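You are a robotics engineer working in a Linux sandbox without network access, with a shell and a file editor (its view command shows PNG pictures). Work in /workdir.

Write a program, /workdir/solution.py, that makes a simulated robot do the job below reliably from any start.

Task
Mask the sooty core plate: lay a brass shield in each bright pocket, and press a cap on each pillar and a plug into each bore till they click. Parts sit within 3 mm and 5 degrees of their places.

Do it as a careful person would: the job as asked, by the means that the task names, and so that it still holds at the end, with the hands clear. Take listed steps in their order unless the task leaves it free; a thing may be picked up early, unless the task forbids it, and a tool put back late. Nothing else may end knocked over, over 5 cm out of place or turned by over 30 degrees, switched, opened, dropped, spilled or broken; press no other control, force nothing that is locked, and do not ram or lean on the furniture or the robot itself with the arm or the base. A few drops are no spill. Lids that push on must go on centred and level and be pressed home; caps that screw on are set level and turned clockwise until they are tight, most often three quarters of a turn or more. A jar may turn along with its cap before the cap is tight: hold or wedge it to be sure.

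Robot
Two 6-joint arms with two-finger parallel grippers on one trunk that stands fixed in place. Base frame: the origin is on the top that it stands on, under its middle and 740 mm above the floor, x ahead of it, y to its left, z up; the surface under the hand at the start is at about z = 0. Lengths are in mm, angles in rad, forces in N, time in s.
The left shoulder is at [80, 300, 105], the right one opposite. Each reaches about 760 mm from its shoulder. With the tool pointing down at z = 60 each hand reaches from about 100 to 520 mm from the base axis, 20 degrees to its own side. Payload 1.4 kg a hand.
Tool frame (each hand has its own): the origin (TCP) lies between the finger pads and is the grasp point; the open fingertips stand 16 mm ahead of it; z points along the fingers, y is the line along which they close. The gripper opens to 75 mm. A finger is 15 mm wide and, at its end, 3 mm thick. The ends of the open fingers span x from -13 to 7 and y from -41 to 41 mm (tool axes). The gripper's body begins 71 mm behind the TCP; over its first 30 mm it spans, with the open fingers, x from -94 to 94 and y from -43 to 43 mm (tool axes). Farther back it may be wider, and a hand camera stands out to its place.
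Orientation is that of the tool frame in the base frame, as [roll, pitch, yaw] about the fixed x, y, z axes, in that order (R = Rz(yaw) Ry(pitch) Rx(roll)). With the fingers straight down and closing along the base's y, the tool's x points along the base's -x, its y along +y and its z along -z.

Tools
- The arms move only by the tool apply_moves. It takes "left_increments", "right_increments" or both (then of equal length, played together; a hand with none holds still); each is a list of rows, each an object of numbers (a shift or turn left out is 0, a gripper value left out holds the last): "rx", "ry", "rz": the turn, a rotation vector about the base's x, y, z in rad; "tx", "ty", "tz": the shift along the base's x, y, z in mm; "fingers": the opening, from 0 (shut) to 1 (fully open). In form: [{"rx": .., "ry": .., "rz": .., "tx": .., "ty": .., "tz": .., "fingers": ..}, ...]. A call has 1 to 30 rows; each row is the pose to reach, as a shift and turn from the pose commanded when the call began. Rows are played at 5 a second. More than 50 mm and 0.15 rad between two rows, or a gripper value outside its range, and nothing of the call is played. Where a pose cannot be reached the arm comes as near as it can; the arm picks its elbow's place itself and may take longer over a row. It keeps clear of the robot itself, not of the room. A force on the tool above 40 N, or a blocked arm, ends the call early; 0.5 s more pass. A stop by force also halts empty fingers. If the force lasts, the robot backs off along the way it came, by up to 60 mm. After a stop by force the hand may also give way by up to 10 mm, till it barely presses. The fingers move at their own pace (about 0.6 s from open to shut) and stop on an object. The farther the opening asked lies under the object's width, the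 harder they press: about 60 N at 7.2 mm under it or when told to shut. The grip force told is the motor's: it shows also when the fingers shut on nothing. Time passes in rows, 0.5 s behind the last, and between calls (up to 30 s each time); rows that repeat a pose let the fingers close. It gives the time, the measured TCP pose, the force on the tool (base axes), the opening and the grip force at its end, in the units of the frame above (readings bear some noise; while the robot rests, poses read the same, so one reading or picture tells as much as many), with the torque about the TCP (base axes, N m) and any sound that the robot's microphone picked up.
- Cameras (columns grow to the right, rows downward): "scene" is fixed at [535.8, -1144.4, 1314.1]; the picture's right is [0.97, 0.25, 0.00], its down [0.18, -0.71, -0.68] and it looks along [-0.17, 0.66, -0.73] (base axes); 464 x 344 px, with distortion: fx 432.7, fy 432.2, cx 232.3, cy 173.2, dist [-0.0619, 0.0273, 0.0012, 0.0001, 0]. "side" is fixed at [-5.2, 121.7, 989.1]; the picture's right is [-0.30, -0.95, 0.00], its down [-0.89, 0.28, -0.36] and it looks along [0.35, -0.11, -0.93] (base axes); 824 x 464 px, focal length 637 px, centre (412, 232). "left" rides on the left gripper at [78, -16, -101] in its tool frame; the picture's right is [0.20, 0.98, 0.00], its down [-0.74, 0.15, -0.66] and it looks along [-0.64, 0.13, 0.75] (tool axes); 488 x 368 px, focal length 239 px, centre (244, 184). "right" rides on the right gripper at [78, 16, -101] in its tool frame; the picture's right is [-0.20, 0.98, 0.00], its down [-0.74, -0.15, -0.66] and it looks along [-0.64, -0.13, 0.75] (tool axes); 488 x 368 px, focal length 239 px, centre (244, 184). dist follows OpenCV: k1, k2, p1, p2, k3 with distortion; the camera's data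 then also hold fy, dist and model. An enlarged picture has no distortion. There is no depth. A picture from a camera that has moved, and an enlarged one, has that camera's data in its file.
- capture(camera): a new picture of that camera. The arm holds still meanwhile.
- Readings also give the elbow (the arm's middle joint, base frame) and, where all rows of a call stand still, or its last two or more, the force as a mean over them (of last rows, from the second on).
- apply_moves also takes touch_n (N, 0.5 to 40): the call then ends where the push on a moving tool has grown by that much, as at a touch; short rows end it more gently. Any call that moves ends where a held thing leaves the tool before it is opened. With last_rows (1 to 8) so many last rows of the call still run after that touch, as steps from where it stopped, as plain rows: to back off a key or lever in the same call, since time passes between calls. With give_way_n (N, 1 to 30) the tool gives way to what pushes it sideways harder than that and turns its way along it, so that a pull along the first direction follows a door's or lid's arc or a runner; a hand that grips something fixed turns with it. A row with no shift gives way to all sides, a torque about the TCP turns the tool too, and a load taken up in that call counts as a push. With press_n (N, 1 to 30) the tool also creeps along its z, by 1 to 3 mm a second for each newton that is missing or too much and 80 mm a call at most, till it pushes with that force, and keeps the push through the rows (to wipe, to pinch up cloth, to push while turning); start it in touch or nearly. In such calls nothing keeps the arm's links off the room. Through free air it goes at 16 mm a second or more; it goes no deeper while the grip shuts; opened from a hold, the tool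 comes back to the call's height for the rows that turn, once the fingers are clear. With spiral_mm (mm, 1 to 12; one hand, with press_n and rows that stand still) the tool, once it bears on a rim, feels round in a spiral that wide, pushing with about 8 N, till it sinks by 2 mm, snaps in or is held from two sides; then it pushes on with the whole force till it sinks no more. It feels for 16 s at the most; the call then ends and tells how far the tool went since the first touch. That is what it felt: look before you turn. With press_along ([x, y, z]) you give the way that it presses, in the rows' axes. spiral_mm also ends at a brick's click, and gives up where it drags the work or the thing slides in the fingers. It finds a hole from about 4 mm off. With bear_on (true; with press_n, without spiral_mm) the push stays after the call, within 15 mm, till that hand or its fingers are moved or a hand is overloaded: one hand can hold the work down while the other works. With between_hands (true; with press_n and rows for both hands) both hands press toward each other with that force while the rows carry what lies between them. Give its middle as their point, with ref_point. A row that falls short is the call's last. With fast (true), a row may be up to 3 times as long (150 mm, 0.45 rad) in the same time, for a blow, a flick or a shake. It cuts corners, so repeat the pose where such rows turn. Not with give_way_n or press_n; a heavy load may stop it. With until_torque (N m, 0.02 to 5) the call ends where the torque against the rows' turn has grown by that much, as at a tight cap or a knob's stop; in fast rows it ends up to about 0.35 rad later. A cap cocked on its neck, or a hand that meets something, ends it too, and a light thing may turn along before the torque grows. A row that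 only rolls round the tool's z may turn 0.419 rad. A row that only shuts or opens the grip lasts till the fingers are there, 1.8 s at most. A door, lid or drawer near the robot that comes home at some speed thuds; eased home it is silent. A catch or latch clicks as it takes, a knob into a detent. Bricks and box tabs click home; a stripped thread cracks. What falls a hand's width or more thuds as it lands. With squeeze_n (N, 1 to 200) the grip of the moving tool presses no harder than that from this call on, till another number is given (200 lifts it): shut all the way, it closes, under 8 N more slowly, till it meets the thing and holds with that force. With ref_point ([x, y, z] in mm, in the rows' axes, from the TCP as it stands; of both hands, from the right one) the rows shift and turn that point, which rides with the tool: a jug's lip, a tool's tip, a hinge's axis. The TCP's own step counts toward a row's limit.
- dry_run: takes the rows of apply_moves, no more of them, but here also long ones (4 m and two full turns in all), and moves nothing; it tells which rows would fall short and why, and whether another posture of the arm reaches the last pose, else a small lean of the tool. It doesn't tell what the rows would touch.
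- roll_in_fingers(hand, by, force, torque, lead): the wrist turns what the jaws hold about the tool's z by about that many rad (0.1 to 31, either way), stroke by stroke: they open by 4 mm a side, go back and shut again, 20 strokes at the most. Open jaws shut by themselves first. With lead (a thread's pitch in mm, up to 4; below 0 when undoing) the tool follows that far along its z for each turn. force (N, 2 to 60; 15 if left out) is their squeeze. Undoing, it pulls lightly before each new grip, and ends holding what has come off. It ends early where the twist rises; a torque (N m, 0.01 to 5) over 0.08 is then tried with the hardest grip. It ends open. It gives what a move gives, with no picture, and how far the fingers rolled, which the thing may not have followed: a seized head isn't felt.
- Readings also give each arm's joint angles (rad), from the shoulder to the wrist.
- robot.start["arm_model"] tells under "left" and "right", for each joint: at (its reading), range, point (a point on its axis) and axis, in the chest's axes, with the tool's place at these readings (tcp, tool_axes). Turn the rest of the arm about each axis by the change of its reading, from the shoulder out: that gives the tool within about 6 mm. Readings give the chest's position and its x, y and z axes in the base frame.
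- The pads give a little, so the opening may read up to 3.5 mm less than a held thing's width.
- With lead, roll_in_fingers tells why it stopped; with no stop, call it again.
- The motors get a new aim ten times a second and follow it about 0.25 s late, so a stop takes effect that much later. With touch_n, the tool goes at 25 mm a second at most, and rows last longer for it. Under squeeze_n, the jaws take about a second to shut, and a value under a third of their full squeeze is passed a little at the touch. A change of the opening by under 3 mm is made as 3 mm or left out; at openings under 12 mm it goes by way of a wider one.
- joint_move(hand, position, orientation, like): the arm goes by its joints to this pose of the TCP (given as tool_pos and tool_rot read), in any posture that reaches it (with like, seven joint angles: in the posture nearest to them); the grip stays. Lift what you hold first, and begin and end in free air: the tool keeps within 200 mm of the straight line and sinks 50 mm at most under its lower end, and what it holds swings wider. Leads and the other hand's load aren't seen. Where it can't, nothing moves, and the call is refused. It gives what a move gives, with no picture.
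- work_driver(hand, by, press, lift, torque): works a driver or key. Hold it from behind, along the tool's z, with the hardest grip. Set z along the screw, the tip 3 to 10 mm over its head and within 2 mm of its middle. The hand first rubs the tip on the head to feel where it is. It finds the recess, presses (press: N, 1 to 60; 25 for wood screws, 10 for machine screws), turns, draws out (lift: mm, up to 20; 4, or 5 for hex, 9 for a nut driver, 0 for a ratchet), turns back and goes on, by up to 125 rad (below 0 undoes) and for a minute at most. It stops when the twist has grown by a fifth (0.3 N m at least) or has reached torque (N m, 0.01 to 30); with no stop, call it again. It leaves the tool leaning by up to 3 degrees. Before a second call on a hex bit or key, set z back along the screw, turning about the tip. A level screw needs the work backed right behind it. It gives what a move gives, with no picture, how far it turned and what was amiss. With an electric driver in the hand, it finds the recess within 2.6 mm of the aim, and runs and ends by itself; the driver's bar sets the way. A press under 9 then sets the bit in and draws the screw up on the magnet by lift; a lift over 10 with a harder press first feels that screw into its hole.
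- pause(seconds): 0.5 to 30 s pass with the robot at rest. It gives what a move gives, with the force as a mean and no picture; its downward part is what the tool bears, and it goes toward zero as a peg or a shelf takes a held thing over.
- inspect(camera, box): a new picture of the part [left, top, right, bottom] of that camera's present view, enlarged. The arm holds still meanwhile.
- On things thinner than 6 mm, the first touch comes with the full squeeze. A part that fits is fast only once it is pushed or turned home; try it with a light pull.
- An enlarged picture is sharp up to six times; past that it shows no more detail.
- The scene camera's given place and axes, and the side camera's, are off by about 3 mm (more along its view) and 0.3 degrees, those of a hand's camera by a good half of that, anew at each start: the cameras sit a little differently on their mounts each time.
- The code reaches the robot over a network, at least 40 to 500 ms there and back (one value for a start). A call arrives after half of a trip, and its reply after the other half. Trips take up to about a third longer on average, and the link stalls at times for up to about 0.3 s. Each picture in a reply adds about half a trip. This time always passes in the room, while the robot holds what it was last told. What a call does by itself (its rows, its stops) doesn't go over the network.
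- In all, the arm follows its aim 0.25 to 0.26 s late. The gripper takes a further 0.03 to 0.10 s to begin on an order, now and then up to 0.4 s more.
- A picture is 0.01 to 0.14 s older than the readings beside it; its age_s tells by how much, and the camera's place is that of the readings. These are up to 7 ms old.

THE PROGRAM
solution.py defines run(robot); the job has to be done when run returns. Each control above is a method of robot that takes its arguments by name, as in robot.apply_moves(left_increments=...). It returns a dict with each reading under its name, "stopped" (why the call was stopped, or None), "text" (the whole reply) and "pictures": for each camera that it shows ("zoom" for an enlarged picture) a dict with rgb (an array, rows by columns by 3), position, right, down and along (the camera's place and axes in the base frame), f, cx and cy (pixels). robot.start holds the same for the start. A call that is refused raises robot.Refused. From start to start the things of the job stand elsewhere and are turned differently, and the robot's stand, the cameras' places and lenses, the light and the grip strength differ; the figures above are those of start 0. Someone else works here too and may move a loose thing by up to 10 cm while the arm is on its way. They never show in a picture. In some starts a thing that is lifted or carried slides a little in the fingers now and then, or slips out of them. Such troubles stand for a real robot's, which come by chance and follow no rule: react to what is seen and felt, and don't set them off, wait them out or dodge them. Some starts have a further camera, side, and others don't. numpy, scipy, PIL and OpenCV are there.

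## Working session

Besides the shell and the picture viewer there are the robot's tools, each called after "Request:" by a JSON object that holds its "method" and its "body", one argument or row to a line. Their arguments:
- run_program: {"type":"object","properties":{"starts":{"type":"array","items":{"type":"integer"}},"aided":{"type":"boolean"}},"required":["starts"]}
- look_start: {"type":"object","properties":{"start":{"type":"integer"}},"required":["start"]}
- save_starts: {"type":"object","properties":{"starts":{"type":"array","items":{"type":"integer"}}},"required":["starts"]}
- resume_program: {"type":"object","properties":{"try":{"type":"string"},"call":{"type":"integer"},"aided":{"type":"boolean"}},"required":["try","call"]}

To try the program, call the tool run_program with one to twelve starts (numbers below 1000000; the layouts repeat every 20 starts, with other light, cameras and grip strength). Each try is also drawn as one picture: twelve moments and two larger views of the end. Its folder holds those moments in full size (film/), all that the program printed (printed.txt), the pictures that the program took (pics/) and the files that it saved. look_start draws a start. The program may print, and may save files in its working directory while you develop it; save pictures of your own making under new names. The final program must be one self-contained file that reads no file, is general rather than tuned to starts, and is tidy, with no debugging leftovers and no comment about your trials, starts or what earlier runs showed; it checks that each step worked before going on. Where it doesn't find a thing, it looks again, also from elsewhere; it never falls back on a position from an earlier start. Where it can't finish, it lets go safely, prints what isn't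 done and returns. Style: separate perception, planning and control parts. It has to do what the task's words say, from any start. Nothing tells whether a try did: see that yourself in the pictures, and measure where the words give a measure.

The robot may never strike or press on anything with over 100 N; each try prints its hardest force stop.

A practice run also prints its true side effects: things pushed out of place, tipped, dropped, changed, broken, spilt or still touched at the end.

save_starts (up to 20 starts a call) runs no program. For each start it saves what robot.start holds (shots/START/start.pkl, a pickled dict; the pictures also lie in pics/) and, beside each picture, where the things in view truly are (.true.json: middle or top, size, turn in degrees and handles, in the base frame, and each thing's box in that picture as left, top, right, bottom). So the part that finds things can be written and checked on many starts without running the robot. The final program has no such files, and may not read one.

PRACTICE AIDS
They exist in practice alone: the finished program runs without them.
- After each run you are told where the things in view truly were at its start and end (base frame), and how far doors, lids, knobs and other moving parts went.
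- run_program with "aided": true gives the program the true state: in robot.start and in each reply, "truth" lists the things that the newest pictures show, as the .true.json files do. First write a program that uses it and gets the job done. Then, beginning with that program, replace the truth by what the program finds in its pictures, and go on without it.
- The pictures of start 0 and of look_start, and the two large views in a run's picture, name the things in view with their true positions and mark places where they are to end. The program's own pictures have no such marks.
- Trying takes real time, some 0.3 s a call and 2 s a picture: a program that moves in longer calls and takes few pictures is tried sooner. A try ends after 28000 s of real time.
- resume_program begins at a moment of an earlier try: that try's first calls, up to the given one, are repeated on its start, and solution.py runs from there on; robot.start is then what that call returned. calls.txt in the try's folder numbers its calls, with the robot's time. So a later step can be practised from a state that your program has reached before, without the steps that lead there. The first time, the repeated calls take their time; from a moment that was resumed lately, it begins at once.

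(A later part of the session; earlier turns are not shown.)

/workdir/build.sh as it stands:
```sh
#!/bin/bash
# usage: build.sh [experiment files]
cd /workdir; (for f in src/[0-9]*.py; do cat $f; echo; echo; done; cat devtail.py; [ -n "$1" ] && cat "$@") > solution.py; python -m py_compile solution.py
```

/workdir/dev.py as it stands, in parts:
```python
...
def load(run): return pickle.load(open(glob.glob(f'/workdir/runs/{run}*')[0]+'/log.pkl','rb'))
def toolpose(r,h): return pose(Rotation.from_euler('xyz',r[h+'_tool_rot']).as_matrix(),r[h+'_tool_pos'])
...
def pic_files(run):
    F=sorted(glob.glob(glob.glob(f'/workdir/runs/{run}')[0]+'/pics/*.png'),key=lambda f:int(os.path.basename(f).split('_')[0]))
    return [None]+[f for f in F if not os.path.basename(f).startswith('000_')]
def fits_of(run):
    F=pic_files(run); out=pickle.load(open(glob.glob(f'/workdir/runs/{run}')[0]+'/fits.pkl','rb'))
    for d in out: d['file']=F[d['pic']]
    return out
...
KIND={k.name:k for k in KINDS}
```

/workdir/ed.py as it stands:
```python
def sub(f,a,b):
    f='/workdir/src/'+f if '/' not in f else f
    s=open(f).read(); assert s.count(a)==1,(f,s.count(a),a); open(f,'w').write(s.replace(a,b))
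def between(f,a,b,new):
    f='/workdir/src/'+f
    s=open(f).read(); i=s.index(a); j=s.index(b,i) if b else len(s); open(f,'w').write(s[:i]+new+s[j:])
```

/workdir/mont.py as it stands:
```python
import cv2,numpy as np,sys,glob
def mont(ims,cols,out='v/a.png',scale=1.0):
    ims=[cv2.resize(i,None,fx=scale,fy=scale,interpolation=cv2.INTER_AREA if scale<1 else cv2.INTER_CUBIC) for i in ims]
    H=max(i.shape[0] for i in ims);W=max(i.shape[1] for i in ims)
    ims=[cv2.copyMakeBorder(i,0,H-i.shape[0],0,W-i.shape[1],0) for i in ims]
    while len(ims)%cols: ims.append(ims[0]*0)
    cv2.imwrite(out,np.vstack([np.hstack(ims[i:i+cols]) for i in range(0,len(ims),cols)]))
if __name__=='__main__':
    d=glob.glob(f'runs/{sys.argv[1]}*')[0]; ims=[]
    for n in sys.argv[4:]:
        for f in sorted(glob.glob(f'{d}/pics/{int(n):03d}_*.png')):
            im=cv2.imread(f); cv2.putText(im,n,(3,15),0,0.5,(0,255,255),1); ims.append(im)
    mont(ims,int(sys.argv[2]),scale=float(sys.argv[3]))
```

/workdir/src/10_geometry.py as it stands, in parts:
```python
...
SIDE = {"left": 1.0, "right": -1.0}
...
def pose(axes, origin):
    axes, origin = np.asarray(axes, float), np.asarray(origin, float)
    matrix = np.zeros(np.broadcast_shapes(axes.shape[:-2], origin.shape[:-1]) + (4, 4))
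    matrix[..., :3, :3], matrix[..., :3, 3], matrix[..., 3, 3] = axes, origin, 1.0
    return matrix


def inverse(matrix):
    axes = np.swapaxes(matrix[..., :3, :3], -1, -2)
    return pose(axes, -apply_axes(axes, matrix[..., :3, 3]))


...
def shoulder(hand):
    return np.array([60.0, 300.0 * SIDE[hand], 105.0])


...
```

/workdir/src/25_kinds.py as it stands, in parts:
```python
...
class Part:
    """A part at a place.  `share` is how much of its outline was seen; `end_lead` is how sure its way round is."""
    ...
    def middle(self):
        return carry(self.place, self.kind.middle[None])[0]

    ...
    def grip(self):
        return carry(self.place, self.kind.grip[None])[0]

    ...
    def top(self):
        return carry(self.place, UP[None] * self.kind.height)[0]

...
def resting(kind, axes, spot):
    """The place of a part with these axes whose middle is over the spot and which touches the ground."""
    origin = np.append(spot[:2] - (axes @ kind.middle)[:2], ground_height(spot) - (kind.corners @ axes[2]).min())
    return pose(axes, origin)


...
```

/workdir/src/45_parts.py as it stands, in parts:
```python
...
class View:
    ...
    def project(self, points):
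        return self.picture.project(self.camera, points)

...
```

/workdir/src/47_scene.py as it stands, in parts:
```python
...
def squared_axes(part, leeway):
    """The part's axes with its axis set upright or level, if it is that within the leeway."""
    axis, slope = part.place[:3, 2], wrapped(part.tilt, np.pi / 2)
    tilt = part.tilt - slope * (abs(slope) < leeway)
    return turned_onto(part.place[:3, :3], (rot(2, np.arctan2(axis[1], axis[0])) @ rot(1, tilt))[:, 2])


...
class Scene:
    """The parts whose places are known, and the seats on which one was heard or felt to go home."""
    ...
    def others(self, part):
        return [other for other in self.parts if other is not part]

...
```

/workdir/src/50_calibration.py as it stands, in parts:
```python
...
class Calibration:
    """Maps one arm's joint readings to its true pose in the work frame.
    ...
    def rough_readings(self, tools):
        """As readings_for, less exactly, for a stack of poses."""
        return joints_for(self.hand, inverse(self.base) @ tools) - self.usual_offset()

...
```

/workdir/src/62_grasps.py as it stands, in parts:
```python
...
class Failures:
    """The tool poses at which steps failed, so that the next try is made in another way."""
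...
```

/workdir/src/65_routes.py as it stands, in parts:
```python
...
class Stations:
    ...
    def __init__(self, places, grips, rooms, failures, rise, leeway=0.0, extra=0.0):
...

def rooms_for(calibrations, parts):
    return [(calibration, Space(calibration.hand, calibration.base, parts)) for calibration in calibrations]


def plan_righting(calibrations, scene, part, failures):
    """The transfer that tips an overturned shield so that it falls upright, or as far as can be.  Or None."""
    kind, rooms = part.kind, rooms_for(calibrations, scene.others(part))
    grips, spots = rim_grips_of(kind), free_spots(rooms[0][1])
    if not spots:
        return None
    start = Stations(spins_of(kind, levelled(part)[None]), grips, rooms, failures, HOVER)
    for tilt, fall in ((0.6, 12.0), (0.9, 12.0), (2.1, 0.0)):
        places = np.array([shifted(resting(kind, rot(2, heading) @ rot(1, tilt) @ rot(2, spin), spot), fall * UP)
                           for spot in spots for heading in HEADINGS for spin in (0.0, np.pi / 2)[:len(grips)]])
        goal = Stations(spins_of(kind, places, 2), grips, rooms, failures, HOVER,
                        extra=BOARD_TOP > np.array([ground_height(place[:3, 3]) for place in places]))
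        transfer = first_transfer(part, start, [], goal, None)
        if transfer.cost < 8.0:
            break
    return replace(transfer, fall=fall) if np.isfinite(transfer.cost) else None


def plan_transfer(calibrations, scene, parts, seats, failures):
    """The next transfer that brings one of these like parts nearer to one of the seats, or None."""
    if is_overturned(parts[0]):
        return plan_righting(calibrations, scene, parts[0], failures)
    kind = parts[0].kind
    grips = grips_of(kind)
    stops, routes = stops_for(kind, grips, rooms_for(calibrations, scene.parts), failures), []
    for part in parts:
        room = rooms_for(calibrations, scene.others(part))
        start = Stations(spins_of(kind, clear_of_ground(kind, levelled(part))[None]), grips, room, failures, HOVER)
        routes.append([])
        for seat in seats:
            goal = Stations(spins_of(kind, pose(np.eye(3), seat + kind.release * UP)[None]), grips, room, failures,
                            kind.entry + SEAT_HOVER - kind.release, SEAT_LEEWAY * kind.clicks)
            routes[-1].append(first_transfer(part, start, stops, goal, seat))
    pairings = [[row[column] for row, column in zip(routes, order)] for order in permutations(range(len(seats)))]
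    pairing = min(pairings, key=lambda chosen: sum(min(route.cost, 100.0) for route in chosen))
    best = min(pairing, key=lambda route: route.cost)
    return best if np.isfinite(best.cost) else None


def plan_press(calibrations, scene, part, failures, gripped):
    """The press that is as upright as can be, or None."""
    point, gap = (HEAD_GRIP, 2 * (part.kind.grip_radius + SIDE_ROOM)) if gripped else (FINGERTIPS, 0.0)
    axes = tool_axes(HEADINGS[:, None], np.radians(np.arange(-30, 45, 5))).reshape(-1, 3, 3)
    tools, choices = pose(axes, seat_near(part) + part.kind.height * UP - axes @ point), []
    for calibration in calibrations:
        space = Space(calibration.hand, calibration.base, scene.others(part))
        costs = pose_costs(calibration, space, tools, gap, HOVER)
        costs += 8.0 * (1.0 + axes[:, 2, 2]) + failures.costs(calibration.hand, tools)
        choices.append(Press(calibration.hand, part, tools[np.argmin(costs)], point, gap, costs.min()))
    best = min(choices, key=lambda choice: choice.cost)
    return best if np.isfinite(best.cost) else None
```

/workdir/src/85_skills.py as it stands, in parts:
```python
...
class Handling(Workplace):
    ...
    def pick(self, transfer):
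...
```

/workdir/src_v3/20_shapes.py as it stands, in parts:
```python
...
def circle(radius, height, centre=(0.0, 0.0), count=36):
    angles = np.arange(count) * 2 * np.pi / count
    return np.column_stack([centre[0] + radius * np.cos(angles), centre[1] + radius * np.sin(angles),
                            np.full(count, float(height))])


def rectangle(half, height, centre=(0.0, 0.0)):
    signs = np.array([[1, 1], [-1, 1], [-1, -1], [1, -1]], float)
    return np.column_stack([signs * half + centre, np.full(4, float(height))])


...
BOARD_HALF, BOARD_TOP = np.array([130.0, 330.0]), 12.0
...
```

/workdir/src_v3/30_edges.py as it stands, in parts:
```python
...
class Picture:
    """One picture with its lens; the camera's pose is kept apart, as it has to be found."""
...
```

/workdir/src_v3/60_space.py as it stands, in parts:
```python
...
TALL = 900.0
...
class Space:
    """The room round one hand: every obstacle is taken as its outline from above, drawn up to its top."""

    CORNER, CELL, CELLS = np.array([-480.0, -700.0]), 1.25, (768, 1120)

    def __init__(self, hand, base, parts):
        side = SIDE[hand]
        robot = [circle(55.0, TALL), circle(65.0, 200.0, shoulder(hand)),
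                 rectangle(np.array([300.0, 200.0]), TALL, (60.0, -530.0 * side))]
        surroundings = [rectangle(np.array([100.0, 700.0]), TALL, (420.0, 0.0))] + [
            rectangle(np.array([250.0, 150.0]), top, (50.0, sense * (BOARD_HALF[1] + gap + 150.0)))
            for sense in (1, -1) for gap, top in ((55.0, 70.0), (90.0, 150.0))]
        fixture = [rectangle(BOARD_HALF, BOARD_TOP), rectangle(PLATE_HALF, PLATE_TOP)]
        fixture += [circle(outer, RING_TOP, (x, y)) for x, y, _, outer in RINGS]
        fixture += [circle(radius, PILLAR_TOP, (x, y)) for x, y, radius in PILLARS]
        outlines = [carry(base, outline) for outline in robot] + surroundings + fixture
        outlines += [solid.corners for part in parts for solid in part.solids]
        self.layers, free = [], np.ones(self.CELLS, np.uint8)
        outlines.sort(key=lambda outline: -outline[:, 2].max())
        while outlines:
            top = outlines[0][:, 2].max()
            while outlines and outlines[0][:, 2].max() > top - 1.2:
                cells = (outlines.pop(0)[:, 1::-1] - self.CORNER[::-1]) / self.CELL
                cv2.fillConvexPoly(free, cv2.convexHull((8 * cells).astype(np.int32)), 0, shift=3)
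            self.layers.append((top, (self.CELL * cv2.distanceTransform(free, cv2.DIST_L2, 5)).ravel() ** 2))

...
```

View /workdir/start0/pics/000_scene.png

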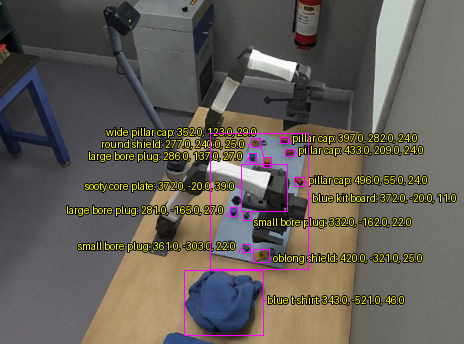

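```bash
cd /workdir && cat > t_stand.py <<'EOF'
from dev import *
run='020_start57'; F=pic_files(run); L=load(run); D=fits_of(run)
ims=[]
for pic in (165,168):
    d=[d for d in D if d['pic']==pic][0]; cam=d['camera']
    wide=[e for e in L if e[0]=='capture'][0][2]['pictures']
    r=L[d['call']-1][2]['pictures']['right']; p=Picture(dict(r,rgb=cv2.imread(F[pic-1])[...,::-1]))
    im=cv2.resize(cv2.imread(F[pic-1]),None,fx=1.5,fy=1.5)
    for rad,z,c in ((45,0,(0,255,0)),(45,30,(0,255,255)),(45,60,(0,0,255)),(30,100,(255,0,255))):
        for uv in p.project(cam,circle(rad,z,(-322,20),72)): cv2.circle(im,tuple(int(x) for x in uv*1.5),1,c,-1)
    ims.append(im)
# side view, by the told pose
for call in (367,):
    r=L[call][2]['pictures']['right']; import cv as _cv
EOF
sed -i '$d' t_stand.py; sed -i '$d' t_stand.py; cat >> t_stand.py <<'EOF'
for call,pic in ((367,162),(355,157)):
    r=L[call][2]['pictures']['right']; p=Picture(dict(r,rgb=cv2.imread(F[pic])[...,::-1])); im=cv2.resize(cv2.imread(F[pic]),None,fx=1.5,fy=1.5)
    d=[d for d in D if d['pic']==165][0]; told=Picture(dict(L[370][2]['pictures']['right'],rgb=p.rgb)).told_pose
    tool=toolpose(L[370][2],'right'); cam=pose(np.eye(3),(-322,20,0))@p.told_pose@inverse(told)@inverse(pose(np.eye(3),(-322,20,0)))@d['camera']
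    for rad,z,c in ((45,0,(0,255,0)),(45,30,(0,255,255)),(45,60,(0,0,255)),(30,100,(255,0,255)),(30,160,(255,0,0))):
        for uv in p.project(cam,circle(rad,z,(-322,20),72)): cv2.circle(im,tuple(int(x) for x in uv*1.5),1,c,-1)
    ims.append(im)
mont(ims[:1]+ims[2:3],2)
EOF
python t_stand.py
```

```text
Traceback (most recent call last):
  File "/workdir/t_stand.py", line 16, in <module>
    tool=toolpose(L[370][2],'right'); cam=pose(np.eye(3),(-322,20,0))@p.told_pose@inverse(told)@inverse(pose(np.eye(3),(-322,20,0)))@d['camera']
  File "/workdir/dev.py", line 6, in toolpose
    def toolpose(r,h): return pose(Rotation.from_euler('xyz',r[h+'_tool_rot']).as_matrix(),r[h+'_tool_pos'])
                                                             ~^^^^^^^^^^^^^^^
KeyError: 'right_tool_rot'
```

```bash
cd /workdir && sed -i "s/tool=toolpose(L\[370\]\[2\],'right'); //" t_stand.py && python t_stand.py && echo ok
```

```text
ok
```

View /workdir/v/a.png

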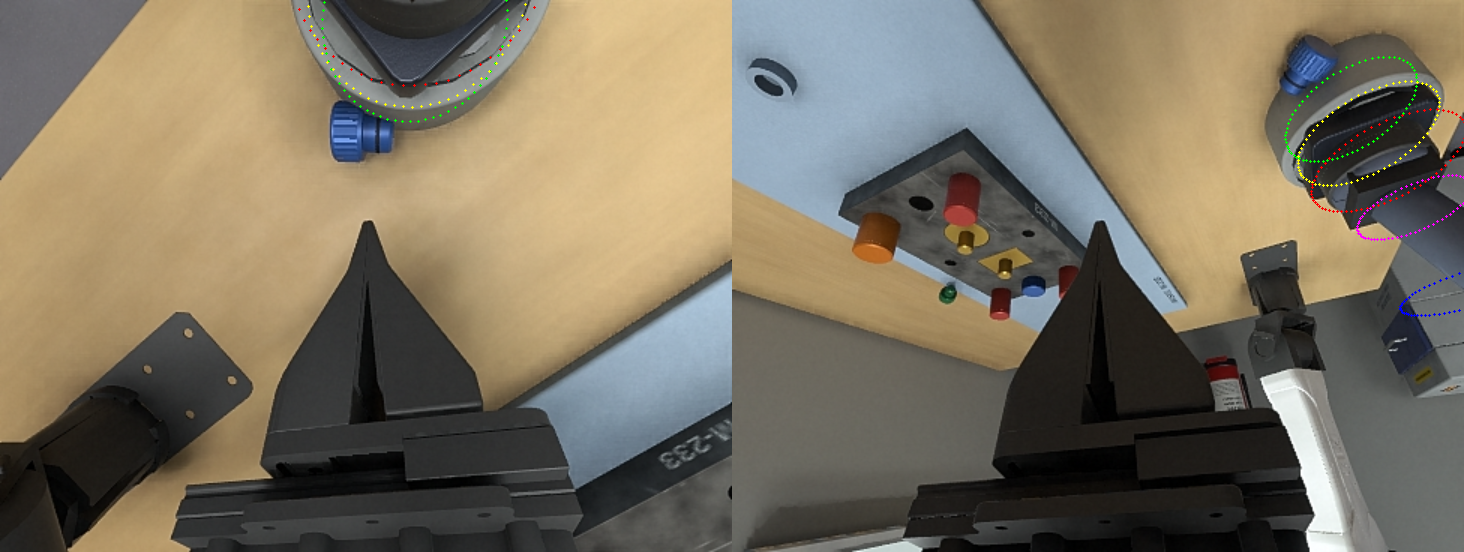

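```bash
cd /workdir && cat > e.py <<'EOF'
from ed import *
sub('60_space.py','''    """The room round one hand: every obstacle is taken as its outline from above, drawn up to its top."""
''','''    """The room round one hand: every obstacle is taken as its outline from above, drawn up to its top.

    Other things are taken to lie beyond the board's ends, unless these are said to be open.
    """
''')
between('60_space.py','    def __init__(self, hand, base, parts):','        fixture = [','''    def __init__(self, hand, base, parts, open_ends=False):
        robot = [circle(50.0, 42.0), circle(45.0, 90.0), circle(32.0, TALL), circle(65.0, 200.0, shoulder(hand)),
                 rectangle(np.array([300.0, 200.0]), TALL, (60.0, -530.0 * SIDE[hand]))]
        surroundings = [rectangle(np.array([100.0, 700.0]), TALL, (420.0, 0.0))]
        if not open_ends:
            surroundings += [rectangle(np.array([250.0, 150.0]), top, (50.0, sense * (BOARD_HALF[1] + gap + 150.0)))
                             for sense in (1, -1) for gap, top in ((55.0, 70.0), (90.0, 150.0))]
''')
sub('65_routes.py','''def rooms_for(calibrations, parts):
    return [(calibration, Space(calibration.hand, calibration.base, parts)) for calibration in calibrations]
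''','''def rooms_for(calibrations, scene, part=None):
    """Each hand's calibration with the room that it has for handling a part."""
    open_ends = part is not None and abs(part.middle[1]) > BOARD_HALF[1] + 10.0
    return [(calibration, Space(calibration.hand, calibration.base, scene.others(part), open_ends))
            for calibration in calibrations]
''')
sub('65_routes.py','rooms_for(calibrations, scene.others(part))\n    grips, spots','rooms_for(calibrations, scene, part)\n    grips, spots')
sub('65_routes.py','rooms_for(calibrations, scene.parts)','rooms_for(calibrations, scene)')
sub('65_routes.py','room = rooms_for(calibrations, scene.others(part))','room = rooms_for(calibrations, scene, part)')
sub('65_routes.py','''    for calibration in calibrations:
        space = Space(calibration.hand, calibration.base, scene.others(part))
        costs = pose_costs''','''    for calibration, space in rooms_for(calibrations, scene, part):
        costs = pose_costs''')
EOF
python e.py && cat > t_one.py <<'EOF'
from dev import *
st=pickle.load(open(sorted(glob.glob('shots/*/start.pkl'))[0],'rb'))
plate=np.array([322,-20,0.]); kind=KIND['large plug']
cals=[Calibration(h,inverse(toolpose(st,h))@Picture(st['pictures'][h]).told_pose,pose(np.eye(3),-plate)) for h in SIDE]
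d=[d for d in fits_of('020_start57') if d['pic']==165][0]; ax=squared_axes(Part(kind,d['found']),0.15); print(ax[:,2],Part(kind,d['found']).middle+plate)
for spot in ((25,-52),(28,-56),(33,-60),(40,-66),(300,400),(300,-420)):
    sc=Scene(); part=Part(kind,resting(kind,ax,np.array([*spot,0.])-plate)); sc.parts=[part]
    t=plan_transfer(cals,sc,[part],kind.seats[:1],Failures())
    print(spot, t and (t.hand,round(t.cost,1),t.pick[:3,2],t.grip.cost,cals[t.hand=='right'].rough_readings(t.pick)))
EOF
python t_one.py
```

```text
[-0.679 -0.734  0.   ] [ 24.599 -51.314  12.531]
(25, -52) None
(28, -56) None
(33, -60) ('right', np.float64(9.0), array([-0.421,  0.39 , -0.819]), 1.0, array([ 1.111, -0.273,  2.733,  0.482,  0.988,  1.916]))
(40, -66) ('right', np.float64(8.6), array([-0.421,  0.39 , -0.819]), 1.0, array([ 1.056, -0.272,  2.73 ,  0.52 ,  0.979,  1.851]))
(300, 400) ('left', np.float64(3.5), array([ 0.48 ,  0.519, -0.707]), 0.0, array([-0.143, -0.47 ,  2.743,  0.203,  2.032,  0.52 ]))
(300, -420) ('right', np.float64(4.2), array([ 0.48 ,  0.519, -0.707]), 0.0, array([-0.854,  0.102,  2.223,  0.918,  0.791, -1.722]))
```

```bash
cd /workdir && sed -i 's/circle(50.0, 42.0), circle(45.0, 90.0), circle(32.0, TALL)/circle(45.0, 90.0), circle(32.0, TALL)/' src/60_space.py && python t_one.py; sed -n '/def __init__(self, hand, base/,/fixture = /p' src/60_space.py
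```

```text
[-0.679 -0.734  0.   ] [ 24.599 -51.314  12.531]
(25, -52) None
(28, -56) ('right', np.float64(9.7), array([-0.421,  0.39 , -0.819]), 1.0, array([ 1.148, -0.273,  2.734,  0.456,  0.996,  1.96 ]))
(33, -60) ('right', np.float64(8.7), array([-0.421,  0.39 , -0.819]), 1.0, array([ 1.111, -0.273,  2.733,  0.482,  0.988,  1.916]))
(40, -66) ('right', np.float64(8.6), array([-0.421,  0.39 , -0.819]), 1.0, array([ 1.056, -0.272,  2.73 ,  0.52 ,  0.979,  1.851]))
(300, 400) ('left', np.float64(3.5), array([ 0.48 ,  0.519, -0.707]), 0.0, array([-0.143, -0.47 ,  2.743,  0.203,  2.032,  0.52 ]))
(300, -420) ('right', np.float64(4.2), array([ 0.48 ,  0.519, -0.707]), 0.0, array([-0.854,  0.102,  2.223,  0.918,  0.791, -1.722]))
    def __init__(self, hand, base, parts, open_ends=False):
        robot = [circle(45.0, 90.0), circle(32.0, TALL), circle(65.0, 200.0, shoulder(hand)),
                 rectangle(np.array([300.0, 200.0]), TALL, (60.0, -530.0 * SIDE[hand]))]
        surroundings = [rectangle(np.array([100.0, 700.0]), TALL, (420.0, 0.0))]
        if not open_ends:
            surroundings += [rectangle(np.array([250.0, 150.0]), top, (50.0, sense * (BOARD_HALF[1] + gap + 150.0)))
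                             for sense in (1, -1) for gap, top in ((55.0, 70.0), (90.0, 150.0))]
        fixture = [rectangle(BOARD_HALF, BOARD_TOP), rectangle(PLATE_HALF, PLATE_TOP)]
```

```bash
cd /workdir && sed -i 's/robot = \[circle(45.0, 90.0), circle(32.0, TALL)/robot = [circle(50.0, 42.0), circle(45.0, 90.0), circle(32.0, TALL)/' src/60_space.py && python final.py && ./build.sh
```

```text
2547 lines; longest 120
undefined set()
unused globals set()
```

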